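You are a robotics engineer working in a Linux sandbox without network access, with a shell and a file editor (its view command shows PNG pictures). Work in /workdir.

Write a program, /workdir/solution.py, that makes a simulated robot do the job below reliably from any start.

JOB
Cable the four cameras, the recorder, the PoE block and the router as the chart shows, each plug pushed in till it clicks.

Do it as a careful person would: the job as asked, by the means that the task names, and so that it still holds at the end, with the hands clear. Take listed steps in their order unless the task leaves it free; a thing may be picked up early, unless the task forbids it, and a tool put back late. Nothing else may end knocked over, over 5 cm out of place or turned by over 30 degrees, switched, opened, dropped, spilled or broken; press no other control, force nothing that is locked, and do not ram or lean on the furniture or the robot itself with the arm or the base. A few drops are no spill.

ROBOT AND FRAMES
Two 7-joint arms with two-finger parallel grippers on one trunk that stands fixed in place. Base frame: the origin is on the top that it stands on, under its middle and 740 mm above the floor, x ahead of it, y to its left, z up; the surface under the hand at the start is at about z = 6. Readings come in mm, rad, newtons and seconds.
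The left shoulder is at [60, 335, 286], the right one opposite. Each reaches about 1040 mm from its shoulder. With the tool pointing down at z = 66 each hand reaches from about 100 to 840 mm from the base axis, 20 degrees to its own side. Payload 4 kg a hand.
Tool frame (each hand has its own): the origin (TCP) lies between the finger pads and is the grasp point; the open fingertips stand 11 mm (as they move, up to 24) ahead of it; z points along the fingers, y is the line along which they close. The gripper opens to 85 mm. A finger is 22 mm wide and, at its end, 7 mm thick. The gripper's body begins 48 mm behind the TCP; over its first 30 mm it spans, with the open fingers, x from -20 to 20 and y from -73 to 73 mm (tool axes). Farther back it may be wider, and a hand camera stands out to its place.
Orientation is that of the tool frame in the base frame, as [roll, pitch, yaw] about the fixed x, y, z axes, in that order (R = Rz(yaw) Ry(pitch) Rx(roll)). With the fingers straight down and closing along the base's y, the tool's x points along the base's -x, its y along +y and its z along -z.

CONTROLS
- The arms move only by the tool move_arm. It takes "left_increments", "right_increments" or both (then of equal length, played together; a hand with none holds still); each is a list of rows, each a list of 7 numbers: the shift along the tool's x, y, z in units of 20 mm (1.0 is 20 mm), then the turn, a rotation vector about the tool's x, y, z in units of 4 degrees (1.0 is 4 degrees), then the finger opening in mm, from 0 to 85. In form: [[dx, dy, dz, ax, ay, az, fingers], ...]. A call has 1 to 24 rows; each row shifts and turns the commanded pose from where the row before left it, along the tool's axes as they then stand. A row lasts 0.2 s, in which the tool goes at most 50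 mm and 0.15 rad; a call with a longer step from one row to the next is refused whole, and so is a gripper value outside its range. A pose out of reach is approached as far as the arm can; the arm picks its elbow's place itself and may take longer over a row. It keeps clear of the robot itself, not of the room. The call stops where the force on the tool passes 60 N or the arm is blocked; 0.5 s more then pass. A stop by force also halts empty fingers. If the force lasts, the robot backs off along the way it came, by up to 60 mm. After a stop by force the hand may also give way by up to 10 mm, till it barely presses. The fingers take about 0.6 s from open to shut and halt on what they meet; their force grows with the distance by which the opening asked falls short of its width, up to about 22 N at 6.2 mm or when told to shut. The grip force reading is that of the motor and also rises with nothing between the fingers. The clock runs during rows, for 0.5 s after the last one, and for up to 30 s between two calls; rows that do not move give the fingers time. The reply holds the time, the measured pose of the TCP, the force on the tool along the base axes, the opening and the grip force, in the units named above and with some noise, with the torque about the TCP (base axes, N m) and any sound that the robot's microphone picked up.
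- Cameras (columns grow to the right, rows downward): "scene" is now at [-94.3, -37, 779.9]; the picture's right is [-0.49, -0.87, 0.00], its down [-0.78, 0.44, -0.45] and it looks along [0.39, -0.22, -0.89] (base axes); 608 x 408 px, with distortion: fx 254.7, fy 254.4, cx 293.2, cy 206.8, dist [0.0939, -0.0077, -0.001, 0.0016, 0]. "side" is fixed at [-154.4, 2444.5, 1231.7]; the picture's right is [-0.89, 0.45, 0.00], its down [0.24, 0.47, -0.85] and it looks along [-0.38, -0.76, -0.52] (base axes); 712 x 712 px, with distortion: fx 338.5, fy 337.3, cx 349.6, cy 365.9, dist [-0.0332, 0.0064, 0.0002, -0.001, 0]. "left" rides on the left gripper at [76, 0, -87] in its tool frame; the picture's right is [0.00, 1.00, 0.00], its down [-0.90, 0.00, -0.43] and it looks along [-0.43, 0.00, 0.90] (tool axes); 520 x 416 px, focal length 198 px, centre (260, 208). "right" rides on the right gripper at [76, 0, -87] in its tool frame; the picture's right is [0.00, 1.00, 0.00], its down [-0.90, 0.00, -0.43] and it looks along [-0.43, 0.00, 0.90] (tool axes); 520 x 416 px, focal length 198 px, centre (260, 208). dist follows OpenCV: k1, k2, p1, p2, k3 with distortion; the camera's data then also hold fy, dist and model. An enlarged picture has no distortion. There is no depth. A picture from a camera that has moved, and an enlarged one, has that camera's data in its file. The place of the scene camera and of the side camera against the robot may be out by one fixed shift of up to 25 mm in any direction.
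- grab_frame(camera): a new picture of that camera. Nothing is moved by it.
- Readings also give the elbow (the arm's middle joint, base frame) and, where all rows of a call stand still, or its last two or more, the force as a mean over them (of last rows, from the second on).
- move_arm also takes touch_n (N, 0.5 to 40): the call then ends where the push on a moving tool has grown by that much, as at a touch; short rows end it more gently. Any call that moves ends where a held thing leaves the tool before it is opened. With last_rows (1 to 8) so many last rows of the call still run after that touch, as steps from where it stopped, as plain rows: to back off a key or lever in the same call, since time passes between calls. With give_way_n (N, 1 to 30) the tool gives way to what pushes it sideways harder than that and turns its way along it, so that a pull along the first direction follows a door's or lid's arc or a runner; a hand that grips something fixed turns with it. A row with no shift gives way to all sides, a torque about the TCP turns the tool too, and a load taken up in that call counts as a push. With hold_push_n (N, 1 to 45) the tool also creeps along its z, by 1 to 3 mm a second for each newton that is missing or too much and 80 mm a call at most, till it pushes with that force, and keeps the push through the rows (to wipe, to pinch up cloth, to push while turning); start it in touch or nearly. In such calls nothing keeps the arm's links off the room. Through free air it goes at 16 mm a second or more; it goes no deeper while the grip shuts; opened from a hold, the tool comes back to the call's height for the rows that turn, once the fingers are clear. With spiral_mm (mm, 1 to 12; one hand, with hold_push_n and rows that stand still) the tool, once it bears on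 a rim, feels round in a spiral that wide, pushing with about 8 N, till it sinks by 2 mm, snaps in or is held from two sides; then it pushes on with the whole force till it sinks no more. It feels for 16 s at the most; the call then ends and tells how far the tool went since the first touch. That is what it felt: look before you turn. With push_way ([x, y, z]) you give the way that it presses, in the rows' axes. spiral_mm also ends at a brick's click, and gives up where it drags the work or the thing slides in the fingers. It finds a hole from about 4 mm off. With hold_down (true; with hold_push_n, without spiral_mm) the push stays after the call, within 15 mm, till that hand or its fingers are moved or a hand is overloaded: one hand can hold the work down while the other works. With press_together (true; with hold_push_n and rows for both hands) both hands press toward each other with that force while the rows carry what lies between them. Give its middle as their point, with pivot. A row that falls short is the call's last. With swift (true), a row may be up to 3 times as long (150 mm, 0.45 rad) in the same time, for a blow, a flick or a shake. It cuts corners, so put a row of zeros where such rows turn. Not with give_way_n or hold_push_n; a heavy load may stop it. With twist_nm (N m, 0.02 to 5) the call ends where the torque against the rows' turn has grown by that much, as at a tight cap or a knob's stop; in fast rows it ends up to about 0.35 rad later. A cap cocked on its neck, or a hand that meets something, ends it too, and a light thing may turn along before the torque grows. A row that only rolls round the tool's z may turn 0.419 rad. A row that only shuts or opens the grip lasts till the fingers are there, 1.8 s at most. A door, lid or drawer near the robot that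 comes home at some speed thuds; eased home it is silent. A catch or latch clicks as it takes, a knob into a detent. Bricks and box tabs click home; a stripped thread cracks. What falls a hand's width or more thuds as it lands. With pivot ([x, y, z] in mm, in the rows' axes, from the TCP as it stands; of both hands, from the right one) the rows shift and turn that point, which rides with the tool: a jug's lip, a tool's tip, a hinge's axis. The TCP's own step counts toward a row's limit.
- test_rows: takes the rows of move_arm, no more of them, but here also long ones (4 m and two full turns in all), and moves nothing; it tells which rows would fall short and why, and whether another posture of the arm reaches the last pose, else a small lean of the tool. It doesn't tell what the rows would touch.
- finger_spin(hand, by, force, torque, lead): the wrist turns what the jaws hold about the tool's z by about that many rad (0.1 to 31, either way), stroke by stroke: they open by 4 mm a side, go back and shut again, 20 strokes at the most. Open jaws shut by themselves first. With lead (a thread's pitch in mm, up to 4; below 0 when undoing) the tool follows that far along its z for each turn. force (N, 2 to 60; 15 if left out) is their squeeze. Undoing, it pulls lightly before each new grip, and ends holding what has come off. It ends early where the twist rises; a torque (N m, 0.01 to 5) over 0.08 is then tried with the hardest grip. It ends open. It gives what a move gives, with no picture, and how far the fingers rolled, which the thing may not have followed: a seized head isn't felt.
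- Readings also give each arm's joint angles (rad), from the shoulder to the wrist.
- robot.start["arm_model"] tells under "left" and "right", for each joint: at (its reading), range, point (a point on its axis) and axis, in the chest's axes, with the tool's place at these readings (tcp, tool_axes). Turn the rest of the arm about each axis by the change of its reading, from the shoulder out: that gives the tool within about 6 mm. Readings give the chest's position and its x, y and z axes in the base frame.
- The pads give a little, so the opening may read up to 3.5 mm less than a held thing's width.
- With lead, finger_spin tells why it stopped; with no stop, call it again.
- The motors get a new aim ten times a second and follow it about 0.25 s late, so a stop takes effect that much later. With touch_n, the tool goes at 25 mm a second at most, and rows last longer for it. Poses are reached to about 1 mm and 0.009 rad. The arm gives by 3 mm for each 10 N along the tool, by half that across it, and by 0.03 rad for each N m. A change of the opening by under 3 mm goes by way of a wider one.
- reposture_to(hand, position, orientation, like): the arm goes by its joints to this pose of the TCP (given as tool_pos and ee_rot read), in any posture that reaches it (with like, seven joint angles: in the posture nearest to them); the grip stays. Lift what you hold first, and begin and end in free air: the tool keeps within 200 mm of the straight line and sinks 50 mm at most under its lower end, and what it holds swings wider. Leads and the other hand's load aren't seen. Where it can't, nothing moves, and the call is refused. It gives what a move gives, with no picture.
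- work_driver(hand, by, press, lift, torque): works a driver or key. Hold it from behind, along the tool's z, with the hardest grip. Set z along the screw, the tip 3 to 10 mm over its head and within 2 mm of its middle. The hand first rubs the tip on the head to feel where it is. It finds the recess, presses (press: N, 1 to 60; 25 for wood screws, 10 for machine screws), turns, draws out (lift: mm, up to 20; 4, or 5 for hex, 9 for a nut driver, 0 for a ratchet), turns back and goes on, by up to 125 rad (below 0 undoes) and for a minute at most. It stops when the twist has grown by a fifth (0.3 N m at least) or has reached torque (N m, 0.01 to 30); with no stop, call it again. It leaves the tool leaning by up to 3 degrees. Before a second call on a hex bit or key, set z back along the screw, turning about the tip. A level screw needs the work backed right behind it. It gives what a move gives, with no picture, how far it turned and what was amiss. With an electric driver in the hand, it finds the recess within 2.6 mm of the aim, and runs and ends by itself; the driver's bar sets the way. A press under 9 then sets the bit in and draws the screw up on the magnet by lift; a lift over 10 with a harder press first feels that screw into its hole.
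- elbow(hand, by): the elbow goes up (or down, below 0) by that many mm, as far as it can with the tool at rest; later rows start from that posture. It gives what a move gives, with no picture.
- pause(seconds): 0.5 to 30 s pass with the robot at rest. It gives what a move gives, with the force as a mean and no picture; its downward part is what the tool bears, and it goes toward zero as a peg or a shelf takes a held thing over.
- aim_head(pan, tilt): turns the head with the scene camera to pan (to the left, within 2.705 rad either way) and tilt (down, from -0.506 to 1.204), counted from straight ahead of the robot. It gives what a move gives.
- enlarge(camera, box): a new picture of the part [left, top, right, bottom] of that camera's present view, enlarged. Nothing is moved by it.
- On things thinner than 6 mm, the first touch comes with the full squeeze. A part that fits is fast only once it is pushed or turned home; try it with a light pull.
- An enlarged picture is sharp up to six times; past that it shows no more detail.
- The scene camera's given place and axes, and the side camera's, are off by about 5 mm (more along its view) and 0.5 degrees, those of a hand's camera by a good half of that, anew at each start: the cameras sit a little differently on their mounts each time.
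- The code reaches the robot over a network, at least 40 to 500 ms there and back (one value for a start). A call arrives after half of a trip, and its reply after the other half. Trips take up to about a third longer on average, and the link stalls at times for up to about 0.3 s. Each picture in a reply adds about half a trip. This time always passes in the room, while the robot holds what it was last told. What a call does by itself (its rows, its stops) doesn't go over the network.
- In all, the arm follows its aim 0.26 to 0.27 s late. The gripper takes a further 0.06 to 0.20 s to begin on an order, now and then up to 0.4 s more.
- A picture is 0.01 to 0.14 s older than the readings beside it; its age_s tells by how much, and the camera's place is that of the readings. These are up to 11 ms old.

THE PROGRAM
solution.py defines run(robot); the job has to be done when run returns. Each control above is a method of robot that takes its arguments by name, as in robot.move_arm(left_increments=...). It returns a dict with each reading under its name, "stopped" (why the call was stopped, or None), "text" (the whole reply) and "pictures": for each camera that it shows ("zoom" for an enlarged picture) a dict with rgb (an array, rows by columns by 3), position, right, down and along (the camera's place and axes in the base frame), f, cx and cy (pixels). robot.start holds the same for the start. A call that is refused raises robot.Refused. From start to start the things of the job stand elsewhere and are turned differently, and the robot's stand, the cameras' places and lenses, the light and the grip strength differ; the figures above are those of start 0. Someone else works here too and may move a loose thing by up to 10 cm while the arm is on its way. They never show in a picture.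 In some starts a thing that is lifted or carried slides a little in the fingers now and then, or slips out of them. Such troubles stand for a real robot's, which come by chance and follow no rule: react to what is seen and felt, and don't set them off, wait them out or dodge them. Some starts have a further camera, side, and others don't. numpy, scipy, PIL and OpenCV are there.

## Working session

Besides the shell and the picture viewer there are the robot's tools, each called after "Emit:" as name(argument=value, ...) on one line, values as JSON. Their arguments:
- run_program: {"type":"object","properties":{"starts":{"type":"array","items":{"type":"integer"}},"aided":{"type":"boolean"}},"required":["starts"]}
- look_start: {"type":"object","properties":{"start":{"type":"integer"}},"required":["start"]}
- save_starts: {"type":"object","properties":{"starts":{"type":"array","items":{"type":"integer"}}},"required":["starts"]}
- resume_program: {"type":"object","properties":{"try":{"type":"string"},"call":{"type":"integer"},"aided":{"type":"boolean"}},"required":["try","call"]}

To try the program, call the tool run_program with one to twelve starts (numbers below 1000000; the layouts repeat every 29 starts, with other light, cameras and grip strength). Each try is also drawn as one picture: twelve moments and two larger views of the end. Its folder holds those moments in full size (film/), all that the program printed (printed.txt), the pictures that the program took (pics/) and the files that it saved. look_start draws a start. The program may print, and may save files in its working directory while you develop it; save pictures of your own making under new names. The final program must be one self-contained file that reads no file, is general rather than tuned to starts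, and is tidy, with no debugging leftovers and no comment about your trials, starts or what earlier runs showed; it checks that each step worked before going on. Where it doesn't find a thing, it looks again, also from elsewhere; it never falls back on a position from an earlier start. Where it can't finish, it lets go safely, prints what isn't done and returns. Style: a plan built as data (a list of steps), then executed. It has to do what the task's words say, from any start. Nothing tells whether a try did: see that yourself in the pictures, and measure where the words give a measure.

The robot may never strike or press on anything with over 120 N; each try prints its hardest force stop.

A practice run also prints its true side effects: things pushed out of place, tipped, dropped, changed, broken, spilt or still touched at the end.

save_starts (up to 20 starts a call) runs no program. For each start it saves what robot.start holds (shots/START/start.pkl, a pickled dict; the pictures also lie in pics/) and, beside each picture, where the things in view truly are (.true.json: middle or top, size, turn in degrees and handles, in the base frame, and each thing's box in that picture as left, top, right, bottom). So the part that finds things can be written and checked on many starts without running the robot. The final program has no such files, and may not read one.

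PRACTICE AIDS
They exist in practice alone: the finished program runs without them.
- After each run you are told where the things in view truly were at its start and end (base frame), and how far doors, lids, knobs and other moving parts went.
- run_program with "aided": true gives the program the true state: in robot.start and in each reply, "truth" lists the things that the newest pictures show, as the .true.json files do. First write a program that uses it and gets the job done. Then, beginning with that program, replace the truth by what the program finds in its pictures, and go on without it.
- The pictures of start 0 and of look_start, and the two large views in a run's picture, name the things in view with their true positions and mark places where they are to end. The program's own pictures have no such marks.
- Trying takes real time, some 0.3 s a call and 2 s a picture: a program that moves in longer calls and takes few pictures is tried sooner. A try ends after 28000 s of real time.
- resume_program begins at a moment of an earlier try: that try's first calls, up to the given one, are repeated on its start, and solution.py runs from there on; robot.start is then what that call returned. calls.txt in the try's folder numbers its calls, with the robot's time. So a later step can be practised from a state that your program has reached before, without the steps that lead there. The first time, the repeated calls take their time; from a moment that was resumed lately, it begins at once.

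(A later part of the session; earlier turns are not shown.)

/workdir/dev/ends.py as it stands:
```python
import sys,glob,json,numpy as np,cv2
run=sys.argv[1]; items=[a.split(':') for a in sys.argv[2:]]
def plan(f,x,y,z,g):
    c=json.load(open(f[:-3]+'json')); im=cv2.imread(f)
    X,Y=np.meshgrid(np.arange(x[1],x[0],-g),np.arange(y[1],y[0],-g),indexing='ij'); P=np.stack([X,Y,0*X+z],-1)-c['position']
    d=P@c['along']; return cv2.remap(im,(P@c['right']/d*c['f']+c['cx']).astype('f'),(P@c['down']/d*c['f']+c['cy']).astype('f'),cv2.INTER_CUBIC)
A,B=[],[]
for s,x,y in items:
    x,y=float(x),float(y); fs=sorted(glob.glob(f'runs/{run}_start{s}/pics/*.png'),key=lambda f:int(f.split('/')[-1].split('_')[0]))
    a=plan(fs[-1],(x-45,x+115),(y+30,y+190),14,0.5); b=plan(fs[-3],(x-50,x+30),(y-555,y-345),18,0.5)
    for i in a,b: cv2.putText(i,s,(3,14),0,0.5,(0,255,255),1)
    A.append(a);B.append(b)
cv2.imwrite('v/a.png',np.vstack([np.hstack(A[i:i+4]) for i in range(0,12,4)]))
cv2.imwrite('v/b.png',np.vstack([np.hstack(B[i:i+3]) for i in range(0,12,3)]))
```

Emit:
run_program(starts=[65990,35166,19614,85234,44969,971,853,69961,31957,68029,14951,42895])

```text
start 65990: the program ran to its end; ended at 1170 s after 528 calls; force stops 0; side effects: none; picture: runs/048_start65990/film.png
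truly, at the start (base frame, mm): white patch lead middle [230.0, 57.0, 3.0]; first white patch plug middle [323.0, 109.0, 5.0], turned -87.0 degrees; second white patch plug middle [328.0, 17.0, 5.0], turned -87.0 degrees; red patch lead middle [257.0, -202.0, 5.0]; first red patch plug middle [354.0, -158.0, 5.0], turned -92.0 degrees; second red patch plug middle [353.0, -251.0, 5.0], turned -92.0 degrees; orange patch lead middle [203.0, 204.0, 3.0]; first orange patch plug middle [305.0, 233.0, 5.0], turned -100.0 degrees; second orange patch plug middle [290.0, 143.0, 5.0], turned -99.0 degrees; black patch lead middle [159.0, -441.0, 3.0]; first black patch plug middle [223.0, -355.0, 5.0], turned -62.0 degrees; second black patch plug middle [266.0, -436.0, 5.0], turned -62.0 degrees; purple patch lead middle [198.0, 29.0, 5.0]; first purple patch plug middle [300.0, 62.0, 5.0], turned -98.0 degrees; second purple patch plug middle [287.0, -31.0, 5.0], turned -98.0 degrees; pink patch lead middle [193.0, -177.0, 3.0]
truly, at the end (base frame, mm): white patch lead middle [321.0, 205.0, 9.0]; first white patch plug middle [405.0, 307.0, 14.0], turned -90.0 degrees; second white patch plug middle [405.0, 103.0, 16.0], turned -90.0 degrees; red patch lead middle [319.0, 139.0, 10.0]; first red patch plug middle [421.0, 206.0, 10.0], turned -86.0 degrees; second red patch plug middle [405.0, 71.0, 16.0], turned -90.0 degrees; orange patch lead middle [323.0, 101.0, 7.0]; first orange patch plug middle [430.0, 165.0, 9.0], turned -81.0 degrees; second orange patch plug middle [405.0, 39.0, 16.0], turned -90.0 degrees; black patch lead middle [309.0, -93.0, 10.0]; first black patch plug middle [405.0, -57.0, 16.0], turned -90.0 degrees; second black patch plug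 middle [405.0, -129.0, 16.0], turned -90.0 degrees; purple patch lead middle [310.0, -212.0, 9.0]; first purple patch plug middle [405.0, -161.0, 16.0], turned -90.0 degrees; second purple patch plug middle [405.0, -263.0, 16.0], turned -90.0 degrees; pink patch lead middle [311.0, -364.0, 9.0]
184 s: the orange lead is in recorder PoE 3
312 s: the orange lead is in camera C
391 s: the white lead is in camera A
424 s: the white lead is in recorder PoE 1
520 s: the red lead is in recorder PoE 2
621 s: the red lead is in camera B
738 s: the pink lead is in camera D
776 s: the pink lead is in PoE block 1
856 s: the purple lead is in PoE block uplink
894 s: the purple lead is in router 2
1075 s: the black lead is in recorder LAN
1112 s: the black lead is in router 1
all plugs are in

start 35166: the program ran to its end; ended at 1345 s after 596 calls; force stops 0; side effects: none; picture: runs/048_start35166/film.png
truly, at the start (base frame, mm): white patch lead middle [226.0, 46.0, 5.0]; first white patch plug middle [334.0, 47.0, 5.0], turned -115.0 degrees; second white patch plug middle [290.0, -40.0, 5.0], turned -118.0 degrees; red patch lead middle [195.0, -161.0, 4.0]; first red patch plug middle [302.0, -148.0, 5.0], turned -109.0 degrees; second red patch plug middle [269.0, -237.0, 5.0], turned -109.0 degrees; orange patch lead middle [245.0, 175.0, 3.0]; first orange patch plug middle [301.0, 266.0, 5.0], turned -57.0 degrees; second orange patch plug middle [351.0, 189.0, 5.0], turned -57.0 degrees; black patch lead middle [214.0, -473.0, 3.0]; first black patch plug middle [300.0, -409.0, 5.0], turned -79.0 degrees; second black patch plug middle [317.0, -499.0, 5.0], turned -79.0 degrees; purple patch lead middle [277.0, -50.0, 3.0]; first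 purple patch plug middle [375.0, -9.0, 5.0], turned -93.0 degrees; second purple patch plug middle [371.0, -101.0, 5.0], turned -92.0 degrees; pink patch lead middle [264.0, -258.0, 3.0]
truly, at the end (base frame, mm): white patch lead middle [321.0, 155.0, 9.0]; first white patch plug middle [405.0, 257.0, 14.0], turned -90.0 degrees; second white patch plug middle [405.0, 53.0, 16.0], turned -90.0 degrees; red patch lead middle [323.0, 91.0, 10.0]; first red patch plug middle [428.0, 150.0, 9.0], turned -91.0 degrees; second red patch plug middle [405.0, 21.0, 16.0], turned -90.0 degrees; orange patch lead middle [320.0, 51.0, 7.0]; first orange patch plug middle [424.0, 112.0, 9.0], turned -86.0 degrees; second orange patch plug middle [405.0, -11.0, 16.0], turned -90.0 degrees; black patch lead middle [309.0, -143.0, 10.0]; first black patch plug middle [405.0, -107.0, 16.0], turned -90.0 degrees; second black patch plug middle [405.0, -179.0, 16.0], turned -90.0 degrees; purple patch lead middle [310.0, -254.0, 10.0]; first purple patch plug middle [405.0, -211.0, 16.0], turned -90.0 degrees; second purple patch plug middle [405.0, -313.0, 16.0], turned -90.0 degrees; pink patch lead middle [311.0, -414.0, 9.0]
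204 s: the orange lead is in recorder PoE 3
350 s: the plug did not click
454 s: the orange lead is in camera C
543 s: the white lead is in camera A
580 s: the white lead is in recorder PoE 1
728 s: the red lead is in recorder PoE 2
837 s: the red lead is in camera B
906 s: the purple plug does not sit well in the fingers
986 s: the purple lead is in PoE block uplink
1022 s: the purple lead is in router 2
1128 s: the black lead is in router 1
1170 s: the black lead is in recorder LAN
1254 s: the pink lead is in PoE block 1
1294 s: the pink lead is in camera D
all plugs are in

start 19614: the program ran to its end; ended at 1253 s after 519 calls; force stops 0; side effects: none; picture: runs/048_start19614/film.png
truly, at the start (base frame, mm): white patch lead middle [188.0, 105.0, 3.0]; first white patch plug middle [290.0, 136.0, 5.0], turned -99.0 degrees; second white patch plug middle [276.0, 45.0, 5.0], turned -99.0 degrees; red patch lead middle [110.0, -111.0, 5.0]; first red patch plug middle [204.0, -60.0, 5.0], turned -87.0 degrees; second red patch plug middle [208.0, -153.0, 5.0], turned -88.0 degrees; orange patch lead middle [161.0, 206.0, 3.0]; first orange patch plug middle [226.0, 290.0, 5.0], turned -64.0 degrees; second orange patch plug middle [267.0, 208.0, 5.0], turned -64.0 degrees; black patch lead middle [170.0, -457.0, 3.0]; first black patch plug middle [276.0, -443.0, 5.0], turned -108.0 degrees; second black patch plug middle [247.0, -531.0, 5.0], turned -108.0 degrees; purple patch lead middle [156.0, -39.0, 3.0]; first purple patch plug middle [258.0, -6.0, 5.0], turned -97.0 degrees; second purple patch plug middle [245.0, -97.0, 5.0], turned -97.0 degrees; pink patch lead middle [200.0, -237.0, 3.0]
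truly, at the end (base frame, mm): white patch lead middle [271.0, 155.0, 9.0]; first white patch plug middle [355.0, 257.0, 14.0], turned -90.0 degrees; second white patch plug middle [355.0, 53.0, 16.0], turned -90.0 degrees; red patch lead middle [266.0, 85.0, 12.0]; first red patch plug middle [365.0, 157.0, 12.0], turned -80.0 degrees; second red patch plug middle [355.0, 21.0, 16.0], turned -90.0 degrees; orange patch lead middle [273.0, 51.0, 7.0]; first orange patch plug middle [380.0, 114.0, 9.0], turned -81.0 degrees; second orange patch plug middle [355.0, -11.0, 16.0], turned -90.0 degrees; black patch lead middle [259.0, -143.0, 10.0]; first black patch plug middle [355.0, -107.0, 16.0], turned -90.0 degrees; second black patch plug middle [355.0, -179.0, 16.0], turned -90.0 degrees; purple patch lead middle [260.0, -262.0, 9.0]; first purple patch plug middle [355.0, -211.0, 16.0], turned -90.0 degrees; second purple patch plug middle [355.0, -313.0, 16.0], turned -90.0 degrees; pink patch lead middle [261.0, -414.0, 9.0]
181 s: the orange lead is in recorder PoE 3
335 s: the orange lead is in camera C
418 s: the white lead is in recorder PoE 1
482 s: the white lead is in camera A
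588 s: the red lead is in recorder PoE 2
725 s: the red lead is in camera B
839 s: the pink lead is in PoE block 1
899 s: the pink lead is in camera D
1010 s: the purple lead is in PoE block uplink
1047 s: the purple lead is in router 2
1153 s: the black lead is in recorder LAN
1204 s: the black lead is in router 1
all plugs are in

start 85234: the program ran to its end; ended at 1039 s after 492 calls; force stops 0; side effects: none; picture: runs/048_start85234/film.png
truly, at the start (base frame, mm): white patch lead middle [233.0, -32.0, 3.0]; first white patch plug middle [315.0, 36.0, 5.0], turned -76.0 degrees; second white patch plug middle [337.0, -53.0, 5.0], turned -76.0 degrees; red patch lead middle [154.0, -125.0, 7.0]; first red patch plug middle [227.0, -50.0, 7.0], turned -71.0 degrees; second red patch plug middle [261.0, -133.0, 5.0], turned -70.0 degrees; orange patch lead middle [228.0, 108.0, 3.0]; first orange patch plug middle [311.0, 174.0, 5.0], turned -77.0 degrees; second orange patch plug middle [331.0, 84.0, 5.0], turned -77.0 degrees; black patch lead middle [245.0, -395.0, 3.0]; first black patch plug middle [351.0, -407.0, 5.0], turned -122.0 degrees; second black patch plug middle [302.0, -485.0, 5.0], turned -122.0 degrees; purple patch lead middle [237.0, -57.0, 5.0]; first purple patch plug middle [341.0, -16.0, 5.0], turned -94.0 degrees; second purple patch plug middle [322.0, -128.0, 5.0], turned -104.0 degrees; pink patch lead middle [269.0, -260.0, 3.0]
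truly, at the end (base frame, mm): white patch lead middle [321.0, 155.0, 9.0]; first white patch plug middle [405.0, 257.0, 14.0], turned -90.0 degrees; second white patch plug middle [405.0, 53.0, 16.0], turned -90.0 degrees; red patch lead middle [324.0, 90.0, 10.0]; first red patch plug middle [431.0, 147.0, 9.0], turned -92.0 degrees; second red patch plug middle [405.0, 21.0, 16.0], turned -90.0 degrees; orange patch lead middle [320.0, 45.0, 7.0]; first orange patch plug middle [424.0, 95.0, 9.0], turned -90.0 degrees; second orange patch plug middle [405.0, -11.0, 16.0], turned -90.0 degrees; black patch lead middle [309.0, -143.0, 10.0]; first black patch plug middle [405.0, -107.0, 16.0], turned -90.0 degrees; second black patch plug middle [405.0, -179.0, 16.0], turned -90.0 degrees; purple patch lead middle [310.0, -257.0, 13.0]; first purple patch plug middle [405.0, -211.0, 16.0], turned -90.0 degrees; second purple patch plug middle [405.0, -313.0, 16.0], turned -90.0 degrees; pink patch lead middle [311.0, -412.0, 8.0]
202 s: the purple lead is in router 2
241 s: the purple lead is in PoE block uplink
301 s: the orange lead is in recorder PoE 3
408 s: the orange lead is in camera C
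502 s: the white lead is in camera A
551 s: the white lead is in recorder PoE 1
632 s: the red lead is in recorder PoE 2
737 s: the red lead is in camera B
834 s: the black lead is in router 1
868 s: the black lead is in recorder LAN
954 s: the pink lead is in camera D
999 s: the pink lead is in PoE block 1
all plugs are in

start 44969: the program ran to its end; ended at 1210 s after 574 calls; force stops 0; side effects: none; picture: runs/048_start44969/film.png
truly, at the start (base frame, mm): white patch lead middle [186.0, 155.0, 3.0]; first white patch plug middle [292.0, 156.0, 5.0], turned -115.0 degrees; second white patch plug middle [254.0, 72.0, 5.0], turned -115.0 degrees; red patch lead middle [236.0, -76.0, 5.0]; first red patch plug middle [334.0, -28.0, 5.0], turned -89.0 degrees; second red patch plug middle [331.0, -124.0, 5.0], turned -91.0 degrees; orange patch lead middle [183.0, 315.0, 3.0]; first orange patch plug middle [278.0, 362.0, 5.0], turned -89.0 degrees; second orange patch plug middle [280.0, 270.0, 5.0], turned -89.0 degrees; black patch lead middle [199.0, -258.0, 5.0]; first black patch plug middle [301.0, -220.0, 5.0], turned -96.0 degrees; second black patch plug middle [287.0, -320.0, 5.0], turned -99.0 degrees; purple patch lead middle [262.0, -17.0, 3.0]; first purple patch plug middle [363.0, 17.0, 5.0], turned -97.0 degrees; second purple patch plug middle [352.0, -74.0, 5.0], turned -97.0 degrees; pink patch lead middle [264.0, -208.0, 3.0]
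truly, at the end (base frame, mm): white patch lead middle [321.0, 255.0, 9.0]; first white patch plug middle [405.0, 357.0, 14.0], turned -90.0 degrees; second white patch plug middle [405.0, 153.0, 16.0], turned -90.0 degrees; red patch lead middle [324.0, 191.0, 11.0]; first red patch plug middle [429.0, 247.0, 10.0], turned -95.0 degrees; second red patch plug middle [405.0, 121.0, 16.0], turned -90.0 degrees; orange patch lead middle [318.0, 148.0, 7.0]; first orange patch plug middle [419.0, 215.0, 9.0], turned -80.0 degrees; second orange patch plug middle [405.0, 89.0, 16.0], turned -90.0 degrees; black patch lead middle [309.0, -43.0, 10.0]; second black patch plug middle [405.0, -79.0, 16.0], turned -90.0 degrees; purple patch lead middle [310.0, -162.0, 9.0]; first purple patch plug middle [405.0, -111.0, 16.0], turned -90.0 degrees; second purple patch plug middle [405.0, -213.0, 16.0], turned -90.0 degrees; pink patch lead middle [311.0, -314.0, 9.0]; first pink patch plug middle [405.0, -251.0, 16.0], turned -90.0 degrees
183 s: the orange lead is in recorder PoE 3
326 s: the orange lead is in camera C
424 s: the white lead is in camera A
462 s: the white lead is in recorder PoE 1
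546 s: the red lead is in recorder PoE 2
668 s: the plug went past its port
670 s: a cable was caught on its way
836 s: the red lead is in camera B
912 s: the purple lead is in PoE block uplink
942 s: the purple lead is in router 2
1030 s: the black lead is in router 1
1065 s: the black lead is in recorder LAN
1135 s: the pink lead is in PoE block 1
1172 s: the pink lead is in camera D
all plugs are in

start 971: the program ran to its end; ended at 1462 s after 602 calls; force stops 0; side effects: none; picture: runs/048_start971/film.png
truly, at the start (base frame, mm): white patch lead middle [201.0, 116.0, 3.0]; first white patch plug middle [307.0, 128.0, 5.0], turned -109.0 degrees; second white patch plug middle [277.0, 41.0, 5.0], turned -109.0 degrees; red patch lead middle [222.0, -237.0, 4.0]; first red patch plug middle [287.0, -150.0, 5.0], turned -61.0 degrees; second red patch plug middle [326.0, -231.0, 5.0], turned -61.0 degrees; orange patch lead middle [263.0, 286.0, 3.0]; first orange patch plug middle [358.0, 335.0, 5.0], turned -88.0 degrees; second orange patch plug middle [361.0, 243.0, 5.0], turned -88.0 degrees; black patch lead middle [180.0, -392.0, 3.0]; first black patch plug middle [285.0, -408.0, 5.0], turned -124.0 degrees; second black patch plug middle [234.0, -484.0, 5.0], turned -124.0 degrees; purple patch lead middle [245.0, -14.0, 3.0]; first purple patch plug middle [349.0, 24.0, 5.0], turned -99.0 degrees; second purple patch plug middle [334.0, -67.0, 5.0], turned -99.0 degrees; pink patch lead middle [244.0, -315.0, 6.0]
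truly, at the end (base frame, mm): white patch lead middle [321.0, 155.0, 8.0]; first white patch plug middle [405.0, 257.0, 14.0], turned -90.0 degrees; second white patch plug middle [405.0, 53.0, 16.0], turned -90.0 degrees; red patch lead middle [332.0, 92.0, 15.0]; first red patch plug middle [444.0, 136.0, 26.0], turned -100.0 degrees; second red patch plug middle [405.0, 21.0, 16.0], turned -90.0 degrees; orange patch lead middle [318.0, 46.0, 9.0]; first orange patch plug middle [419.0, 116.0, 12.0], turned -79.0 degrees; second orange patch plug middle [405.0, -11.0, 16.0], turned -90.0 degrees; black patch lead middle [310.0, -151.0, 13.0]; first black patch plug middle [405.0, -107.0, 16.0], turned -90.0 degrees; second black patch plug middle [405.0, -179.0, 16.0], turned -90.0 degrees; purple patch lead middle [310.0, -267.0, 13.0]; first purple patch plug middle [405.0, -211.0, 16.0], turned -90.0 degrees; second purple patch plug middle [405.0, -313.0, 16.0], turned -90.0 degrees; pink patch lead middle [312.0, -417.0, 8.0]
206 s: the white lead is in camera A
245 s: the white lead is in recorder PoE 1
276 s: something lay in the fingers' way
446 s: the orange lead is in recorder PoE 3
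501 s: the left hand lost what it held
614 s: the orange lead is in camera C
705 s: the red lead is in recorder PoE 2
788 s: the opening of camera B does not show
833 s: the left hand lost what it held
950 s: the red lead is in camera B
1031 s: the purple lead is in PoE block uplink
1072 s: the purple lead is in router 2
1211 s: the black lead is in recorder LAN
1260 s: the black lead is in router 1
1362 s: the pink lead is in camera D
1415 s: the pink lead is in PoE block 1
all plugs are in

start 853: the program ran to its end; ended at 1198 s after 507 calls; force stops 0; side effects: none; picture: runs/048_start853/film.png
truly, at the start (base frame, mm): white patch lead middle [236.0, 122.0, 3.0]; first white patch plug middle [348.0, 143.0, 5.0], turned -113.0 degrees; second white patch plug middle [311.0, 58.0, 5.0], turned -113.0 degrees; red patch lead middle [148.0, -76.0, 5.0]; first red patch plug middle [250.0, -45.0, 5.0], turned -98.0 degrees; second red patch plug middle [235.0, -136.0, 5.0], turned -98.0 degrees; orange patch lead middle [170.0, 202.0, 3.0]; first orange patch plug middle [259.0, 262.0, 5.0], turned -81.0 degrees; second orange patch plug middle [272.0, 171.0, 5.0], turned -81.0 degrees; black patch lead middle [160.0, -441.0, 3.0]; first black patch plug middle [261.0, -407.0, 5.0], turned -97.0 degrees; second black patch plug middle [250.0, -498.0, 5.0], turned -97.0 degrees; purple patch lead middle [205.0, -56.0, 3.0]; first purple patch plug middle [291.0, 5.0, 5.0], turned -81.0 degrees; second purple patch plug middle [307.0, -86.0, 5.0], turned -81.0 degrees; pink patch lead middle [176.0, -198.0, 3.0]
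truly, at the end (base frame, mm): white patch lead middle [272.0, 148.0, 9.0]; first white patch plug middle [355.0, 257.0, 14.0], turned -90.0 degrees; second white patch plug middle [355.0, 53.0, 16.0], turned -90.0 degrees; red patch lead middle [271.0, 87.0, 11.0]; first red patch plug middle [375.0, 156.0, 10.0], turned -82.0 degrees; second red patch plug middle [355.0, 21.0, 16.0], turned -90.0 degrees; orange patch lead middle [270.0, 48.0, 9.0]; first orange patch plug middle [375.0, 104.0, 10.0], turned -88.0 degrees; second orange patch plug middle [355.0, -11.0, 16.0], turned -90.0 degrees; black patch lead middle [259.0, -143.0, 10.0]; first black patch plug middle [355.0, -107.0, 16.0], turned -90.0 degrees; second black patch plug middle [355.0, -179.0, 16.0], turned -90.0 degrees; purple patch lead middle [260.0, -262.0, 9.0]; first purple patch plug middle [355.0, -211.0, 16.0], turned -90.0 degrees; second purple patch plug middle [355.0, -313.0, 16.0], turned -90.0 degrees; pink patch lead middle [261.0, -414.0, 9.0]
195 s: the white lead is in camera A
241 s: the white lead is in recorder PoE 1
315 s: the orange lead is in recorder PoE 3
462 s: the orange lead is in camera C
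541 s: the red lead is in recorder PoE 2
665 s: the red lead is in camera B
788 s: the pink lead is in PoE block 1
847 s: the pink lead is in camera D
940 s: the purple lead is in PoE block uplink
981 s: the purple lead is in router 2
1104 s: the black lead is in router 1
1148 s: the black lead is in recorder LAN
all plugs are in

start 69961: the program ran to its end; ended at 1375 s after 565 calls; force stops 0; side effects: none; picture: runs/048_start69961/film.png
truly, at the start (base frame, mm): white patch lead middle [121.0, 55.0, 3.0]; first white patch plug middle [210.0, 114.0, 5.0], turned -82.0 degrees; second white patch plug middle [223.0, 23.0, 5.0], turned -82.0 degrees; red patch lead middle [208.0, -147.0, 3.0]; first red patch plug middle [304.0, -100.0, 5.0], turned -90.0 degrees; second red patch plug middle [304.0, -192.0, 5.0], turned -90.0 degrees; orange patch lead middle [146.0, 220.0, 3.0]; first orange patch plug middle [250.0, 242.0, 5.0], turned -104.0 degrees; second orange patch plug middle [228.0, 152.0, 5.0], turned -104.0 degrees; black patch lead middle [213.0, -331.0, 3.0]; first black patch plug middle [319.0, -343.0, 5.0], turned -123.0 degrees; second black patch plug middle [270.0, -421.0, 5.0], turned -122.0 degrees; purple patch lead middle [209.0, -99.0, 6.0]; first purple patch plug middle [303.0, -51.0, 5.0], turned -89.0 degrees; second purple patch plug middle [305.0, -143.0, 5.0], turned -88.0 degrees; pink patch lead middle [140.0, -200.0, 5.0]
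truly, at the end (base frame, mm): white patch lead middle [271.0, 205.0, 9.0]; first white patch plug middle [355.0, 307.0, 14.0], turned -90.0 degrees; second white patch plug middle [355.0, 103.0, 16.0], turned -90.0 degrees; red patch lead middle [275.0, 130.0, 11.0]; first red patch plug middle [384.0, 174.0, 15.0], turned -89.0 degrees; second red patch plug middle [355.0, 71.0, 16.0], turned -90.0 degrees; orange patch lead middle [271.0, 112.0, 7.0]; first orange patch plug middle [370.0, 193.0, 11.0], turned -82.0 degrees; second orange patch plug middle [355.0, 39.0, 16.0], turned -90.0 degrees; black patch lead middle [259.0, -93.0, 10.0]; first black patch plug middle [355.0, -57.0, 16.0], turned -90.0 degrees; second black patch plug middle [355.0, -129.0, 16.0], turned -90.0 degrees; purple patch lead middle [261.0, -212.0, 11.0]; first purple patch plug middle [355.0, -161.0, 16.0], turned -90.0 degrees; second purple patch plug middle [355.0, -263.0, 16.0], turned -90.0 degrees; pink patch lead middle [261.0, -364.0, 9.0]
182 s: the orange lead is in recorder PoE 3
368 s: the orange lead is in camera C
453 s: the white lead is in recorder PoE 1
495 s: the white lead is in camera A
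596 s: the red lead is in recorder PoE 2
676 s: a cable was caught on its way
797 s: the red lead is in camera B
881 s: the purple lead is in router 2
933 s: the purple lead is in PoE block uplink
1049 s: the black lead is in router 1
1108 s: the black lead is in recorder LAN
1293 s: the pink lead is in PoE block 1
1336 s: the pink lead is in camera D
all plugs are in

start 31957: the program ran to its end; ended at 1118 s after 550 calls; force stops 0; side effects: none; picture: runs/048_start31957/film.png
truly, at the start (base frame, mm): white patch lead middle [182.0, 24.0, 3.0]; first white patch plug middle [281.0, 64.0, 5.0], turned -94.0 degrees; second white patch plug middle [275.0, -28.0, 5.0], turned -94.0 degrees; red patch lead middle [209.0, -201.0, 3.0]; first red patch plug middle [301.0, -147.0, 5.0], turned -85.0 degrees; second red patch plug middle [309.0, -239.0, 5.0], turned -85.0 degrees; orange patch lead middle [212.0, 277.0, 3.0]; first orange patch plug middle [318.0, 288.0, 5.0], turned -110.0 degrees; second orange patch plug middle [287.0, 202.0, 5.0], turned -110.0 degrees; black patch lead middle [241.0, -464.0, 3.0]; first black patch plug middle [343.0, -435.0, 5.0], turned -100.0 degrees; second black patch plug middle [328.0, -526.0, 5.0], turned -100.0 degrees; purple patch lead middle [263.0, 8.0, 5.0]; first purple patch plug middle [370.0, -2.0, 5.0], turned -122.0 degrees; second purple patch plug middle [322.0, -80.0, 5.0], turned -121.0 degrees; pink patch lead middle [268.0, -343.0, 3.0]
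truly, at the end (base frame, mm): white patch lead middle [321.0, 155.0, 9.0]; first white patch plug middle [405.0, 257.0, 14.0], turned -90.0 degrees; second white patch plug middle [405.0, 53.0, 16.0], turned -90.0 degrees; red patch lead middle [321.0, 89.0, 12.0]; first red patch plug middle [423.0, 157.0, 11.0], turned -86.0 degrees; second red patch plug middle [405.0, 21.0, 16.0], turned -90.0 degrees; orange patch lead middle [319.0, 48.0, 10.0]; first orange patch plug middle [423.0, 105.0, 9.0], turned -86.0 degrees; second orange patch plug middle [405.0, -11.0, 16.0], turned -90.0 degrees; black patch lead middle [309.0, -143.0, 10.0]; first black patch plug middle [405.0, -107.0, 16.0], turned -90.0 degrees; second black patch plug middle [405.0, -179.0, 16.0], turned -90.0 degrees; purple patch lead middle [309.0, -262.0, 9.0]; first purple patch plug middle [405.0, -211.0, 16.0], turned -90.0 degrees; second purple patch plug middle [405.0, -313.0, 16.0], turned -90.0 degrees; pink patch lead middle [311.0, -414.0, 9.0]
190 s: the orange lead is in recorder PoE 3
313 s: the orange lead is in camera C
364 s: something lay in the fingers' way
456 s: the white lead is in recorder PoE 1
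503 s: the white lead is in camera A
598 s: the red lead is in recorder PoE 2
696 s: the red lead is in camera B
776 s: the purple lead is in PoE block uplink
815 s: the purple lead is in router 2
932 s: the black lead is in router 1
965 s: the black lead is in recorder LAN
1034 s: the pink lead is in PoE block 1
1072 s: the pink lead is in camera D
all plugs are in

start 68029: the program ran to its end; ended at 1683 s after 797 calls; force stops 0; side effects: none; picture: runs/048_start68029/film.png
truly, at the start (base frame, mm): white patch lead middle [222.0, 2.0, 6.0]; first white patch plug middle [282.0, 89.0, 5.0], turned -61.0 degrees; second white patch plug middle [332.0, 4.0, 5.0], turned -65.0 degrees; red patch lead middle [206.0, -67.0, 4.0]; first red patch plug middle [315.0, -62.0, 5.0], turned -113.0 degrees; second red patch plug middle [268.0, -157.0, 5.0], turned -120.0 degrees; orange patch lead middle [223.0, 286.0, 3.0]; first orange patch plug middle [321.0, 330.0, 5.0], turned -92.0 degrees; second orange patch plug middle [318.0, 238.0, 5.0], turned -92.0 degrees; black patch lead middle [255.0, -323.0, 3.0]; first black patch plug middle [345.0, -266.0, 5.0], turned -84.0 degrees; second black patch plug middle [356.0, -358.0, 5.0], turned -83.0 degrees; purple patch lead middle [228.0, 70.0, 3.0]; first purple patch plug middle [312.0, 135.0, 5.0], turned -78.0 degrees; second purple patch plug middle [331.0, 45.0, 5.0], turned -77.0 degrees; pink patch lead middle [197.0, -221.0, 4.0]
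truly, at the end (base frame, mm): white patch lead middle [321.0, 204.0, 9.0]; first white patch plug middle [405.0, 307.0, 14.0], turned -90.0 degrees; second white patch plug middle [405.0, 103.0, 16.0], turned -90.0 degrees; red patch lead middle [320.0, 141.0, 10.0]; first red patch plug middle [422.0, 203.0, 10.0], turned -87.0 degrees; second red patch plug middle [405.0, 71.0, 16.0], turned -90.0 degrees; orange patch lead middle [322.0, 98.0, 7.0]; first orange patch plug middle [428.0, 160.0, 9.0], turned -81.0 degrees; second orange patch plug middle [405.0, 39.0, 16.0], turned -90.0 degrees; black patch lead middle [309.0, -93.0, 10.0]; first black patch plug middle [405.0, -57.0, 16.0], turned -90.0 degrees; second black patch plug middle [405.0, -129.0, 16.0], turned -90.0 degrees; purple patch lead middle [310.0, -212.0, 9.0]; first purple patch plug middle [405.0, -161.0, 16.0], turned -90.0 degrees; second purple patch plug middle [405.0, -263.0, 16.0], turned -90.0 degrees; pink patch lead middle [311.0, -364.0, 9.0]
236 s: the pink lead is in PoE block 1
276 s: the pink lead is in camera D
359 s: the purple lead is in PoE block uplink
384 s: the right hand lost what it held
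426 s: the purple lead is in router 2
524 s: the orange lead is in recorder PoE 3
677 s: the orange lead is in camera C
785 s: the white lead is in recorder PoE 1
813 s: the white plug does not sit well in the fingers
864 s: the white lead is in camera A
910 s: the red plug is no longer where it was seen
940 s: the red plug is no longer where it was seen
1052 s: the black lead is in router 1
1092 s: the black lead is in recorder LAN
1227 s: the red lead is in recorder PoE 2
1334 s: a cable was caught on its way
1393 s: a cable was caught on its way
1450 s: a cable was caught on its way
1505 s: a cable was caught on its way
1608 s: the red lead is in camera B
all plugs are in

start 14951: the program ran to its end; ended at 1375 s after 585 calls; force stops 0; side effects: none; picture: runs/048_start14951/film.png
truly, at the start (base frame, mm): white patch lead middle [159.0, -129.0, 4.0]; first white patch plug middle [247.0, -68.0, 5.0], turned -82.0 degrees; second white patch plug middle [261.0, -164.0, 5.0], turned -83.0 degrees; red patch lead middle [276.0, -208.0, 6.0]; first red patch plug middle [361.0, -145.0, 5.0], turned -79.0 degrees; second red patch plug middle [379.0, -235.0, 5.0], turned -79.0 degrees; orange patch lead middle [247.0, 133.0, 3.0]; first orange patch plug middle [341.0, 183.0, 5.0], turned -88.0 degrees; second orange patch plug middle [345.0, 91.0, 5.0], turned -88.0 degrees; black patch lead middle [169.0, -531.0, 3.0]; first black patch plug middle [275.0, -517.0, 5.0], turned -108.0 degrees; second black patch plug middle [247.0, -604.0, 5.0], turned -108.0 degrees; purple patch lead middle [259.0, -78.0, 3.0]; first purple patch plug middle [329.0, 3.0, 5.0], turned -66.0 degrees; second purple patch plug middle [366.0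, -81.0, 5.0], turned -66.0 degrees; pink patch lead middle [179.0, -289.0, 3.0]
truly, at the end (base frame, mm): white patch lead middle [321.0, 55.0, 8.0]; first white patch plug middle [405.0, 157.0, 14.0], turned -90.0 degrees; second white patch plug middle [405.0, -47.0, 16.0], turned -90.0 degrees; red patch lead middle [326.0, -11.0, 12.0]; first red patch plug middle [432.0, 54.0, 9.0], turned -87.0 degrees; second red patch plug middle [405.0, -79.0, 16.0], turned -90.0 degrees; orange patch lead middle [322.0, -50.0, 9.0]; first orange patch plug middle [428.0, 13.0, 10.0], turned -81.0 degrees; second orange patch plug middle [405.0, -111.0, 16.0], turned -90.0 degrees; black patch lead middle [309.0, -243.0, 10.0]; first black patch plug middle [405.0, -207.0, 16.0], turned -90.0 degrees; second black patch plug middle [405.0, -279.0, 16.0], turned -90.0 degrees; purple patch lead middle [310.0, -362.0, 9.0]; first purple patch plug middle [405.0, -311.0, 16.0], turned -90.0 degrees; second purple patch plug middle [405.0, -413.0, 16.0], turned -90.0 degrees; pink patch lead middle [311.0, -514.0, 9.0]
250 s: the white lead is in camera A
304 s: the white lead is in recorder PoE 1
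560 s: the pink lead is in PoE block 1
608 s: the pink lead is in camera D
709 s: the purple lead is in PoE block uplink
750 s: the purple lead is in router 2
825 s: the orange lead is in recorder PoE 3
970 s: the orange lead is in camera C
1065 s: the red lead is in recorder PoE 2
1190 s: the red lead is in camera B
1302 s: the black lead is in router 1
1348 s: the black lead is in recorder LAN
all plugs are in

start 42895: the program ran to its end; ended at 1060 s after 548 calls; force stops 0; side effects: none; picture: runs/048_start42895/film.png
truly, at the start (base frame, mm): white patch lead middle [198.0, -84.0, 5.0]; first white patch plug middle [265.0, -7.0, 5.0], turned -67.0 degrees; second white patch plug middle [301.0, -70.0, 5.0], turned -58.0 degrees; red patch lead middle [268.0, -213.0, 3.0]; first red patch plug middle [372.0, -193.0, 5.0], turned -105.0 degrees; second red patch plug middle [349.0, -282.0, 5.0], turned -105.0 degrees; orange patch lead middle [149.0, 90.0, 3.0]; first orange patch plug middle [249.0, 125.0, 5.0], turned -97.0 degrees; second orange patch plug middle [239.0, 34.0, 5.0], turned -96.0 degrees; black patch lead middle [202.0, -536.0, 3.0]; first black patch plug middle [278.0, -461.0, 5.0], turned -71.0 degrees; second black patch plug middle [308.0, -548.0, 5.0], turned -71.0 degrees; purple patch lead middle [267.0, -84.0, 3.0]; first purple patch plug middle [352.0, -18.0, 5.0], turned -78.0 degrees; second purple patch plug middle [369.0, -110.0, 5.0], turned -77.0 degrees; pink patch lead middle [223.0, -410.0, 3.0]
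truly, at the end (base frame, mm): white patch lead middle [321.0, 105.0, 8.0]; first white patch plug middle [405.0, 207.0, 14.0], turned -90.0 degrees; second white patch plug middle [405.0, 3.0, 16.0], turned -90.0 degrees; red patch lead middle [323.0, 37.0, 10.0]; first red patch plug middle [430.0, 94.0, 9.0], turned -89.0 degrees; second red patch plug middle [405.0, -29.0, 16.0], turned -90.0 degrees; orange patch lead middle [317.0, -10.0, 10.0]; first orange patch plug middle [418.0, 59.0, 12.0], turned -79.0 degrees; second orange patch plug middle [405.0, -61.0, 16.0], turned -90.0 degrees; black patch lead middle [309.0, -193.0, 10.0]; first black patch plug middle [405.0, -157.0, 16.0], turned -90.0 degrees; second black patch plug middle [405.0, -229.0, 16.0], turned -90.0 degrees; purple patch lead middle [310.0, -312.0, 9.0]; first purple patch plug middle [405.0, -261.0, 16.0], turned -90.0 degrees; second purple patch plug middle [405.0, -363.0, 16.0], turned -90.0 degrees; pink patch lead middle [311.0, -464.0, 9.0]
209 s: the white lead is in recorder PoE 1
263 s: the white lead is in camera A
332 s: the orange lead is in recorder PoE 3
456 s: the orange lead is in camera C
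540 s: the red lead is in recorder PoE 2
647 s: the red lead is in camera B
731 s: the purple lead is in PoE block uplink
765 s: the purple lead is in router 2
866 s: the black lead is in router 1
904 s: the black lead is in recorder LAN
987 s: the pink lead is in PoE block 1
1031 s: the pink lead is in camera D
all plugs are in
```

```bash
cd /workdir && cmp solution.py runs/048_start971/solution.py && echo "same file as run 048"; python3 dev/ends.py 048 65990:415:103 35166:415:53 19614:365:53 85234:415:53 44969:415:153 971:415:53 853:365:53 69961:365:103 31957:415:53 68029:415:103 14951:415:-47 42895:415:3; python3 - <<'E'
import glob,cv2,numpy as np
ims=[]
for s in (44969,971):
    fs=sorted(glob.glob(f'/workdir/runs/048_start{s}/pics/*.png'),key=lambda f:int(f.split('/')[-1].split('_')[0])); ims.append(cv2.imread(fs[-2])[::-1,::-1][:260])
cv2.imwrite('/workdir/v/c.png',np.hstack(ims))
E
for d in runs/048_start*; do echo "${d##*start}: $(grep -v 'lead is in' $d/printed.txt | tr '\n' ';')"; done; grep -nE '#dev|pickle|truth|open\(|TODO' solution.py; grep -c 'print(' solution.py
```

```text
same file as run 048
14951: all plugs are in;
19614: all plugs are in;
31957: 364 s: something lay in the fingers' way;all plugs are in;
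35166: 350 s: the plug did not click;906 s: the purple plug does not sit well in the fingers;all plugs are in;
42895: all plugs are in;
44969: 668 s: the plug went past its port;670 s: a cable was caught on its way;all plugs are in;
65990: all plugs are in;
68029: 384 s: the right hand lost what it held;813 s: the white plug does not sit well in the fingers;910 s: the red plug is no longer where it was seen;940 s: the red plug is no longer where it was seen;1334 s: a cable was caught on its way;1393 s: a cable was caught on its way;1450 s: a cable was caught on its way;1505 s: a cable was caught on its way;all plugs are in;
69961: 676 s: a cable was caught on its way;all plugs are in;
85234: all plugs are in;
853: all plugs are in;
971: 276 s: something lay in the fingers' way;501 s: the left hand lost what it held;788 s: the opening of camera B does not show;833 s: the left hand lost what it held;all plugs are in;
2
```

View /workdir/v/a.png

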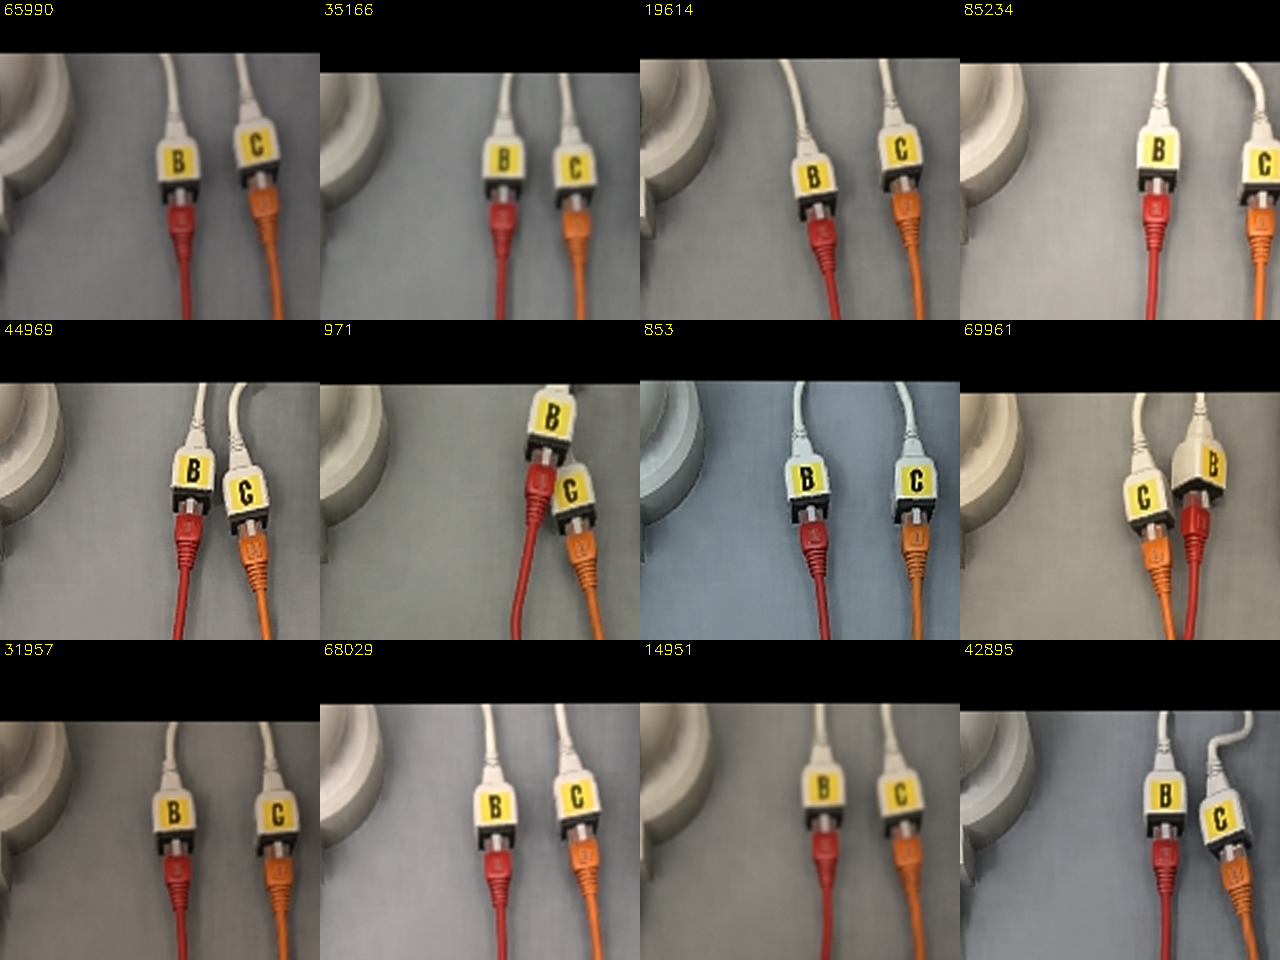

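View /workdir/v/b.png

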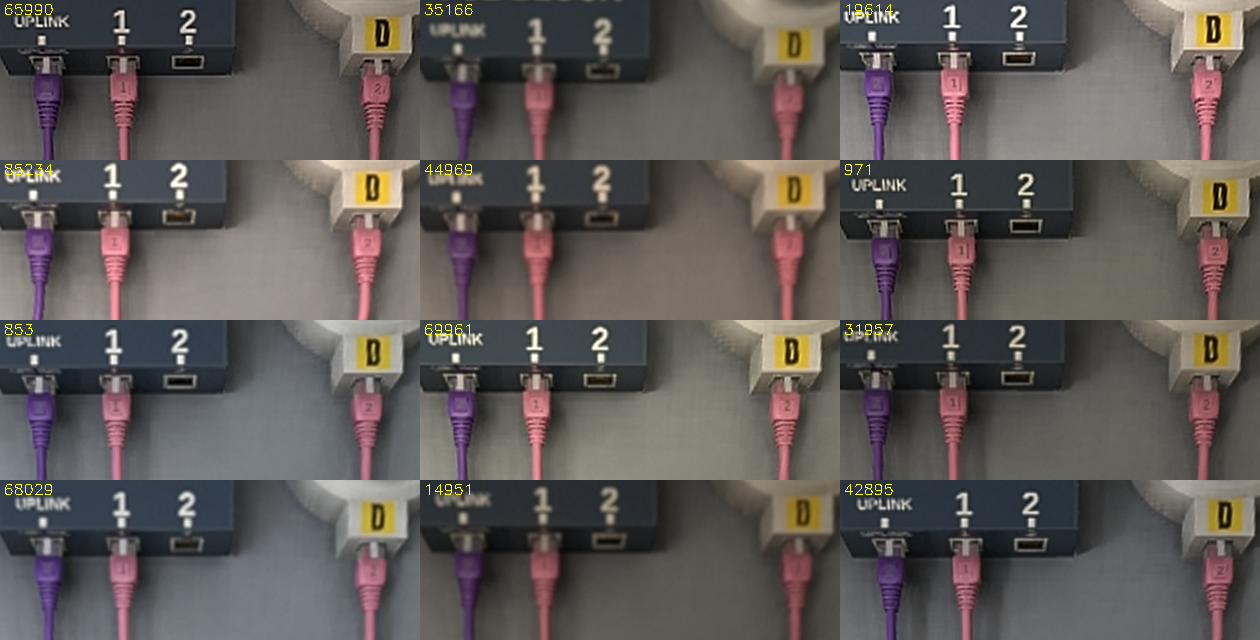

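View /workdir/v/c.png

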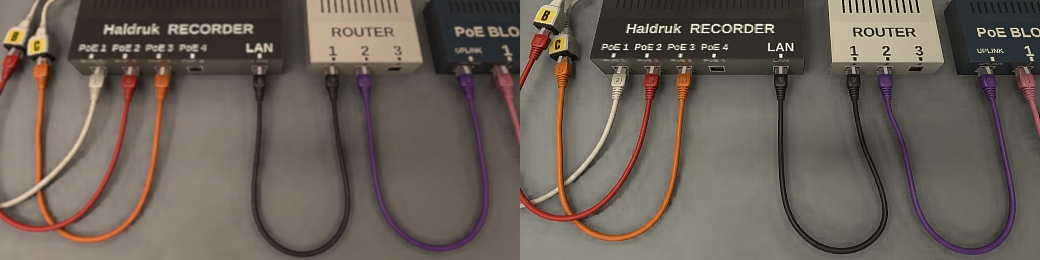

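```bash
cd /workdir && cmp solution.py dev/solution_048.py && echo identical && python3 -m py_compile solution.py && echo compiles && wc -l solution.py && grep -nE "open\(|imread|np\.load|pickle|truth|imwrite|\.save\(" solution.py; echo "grep done"
```

```text
identical
compiles
2299 solution.py
grep done
```

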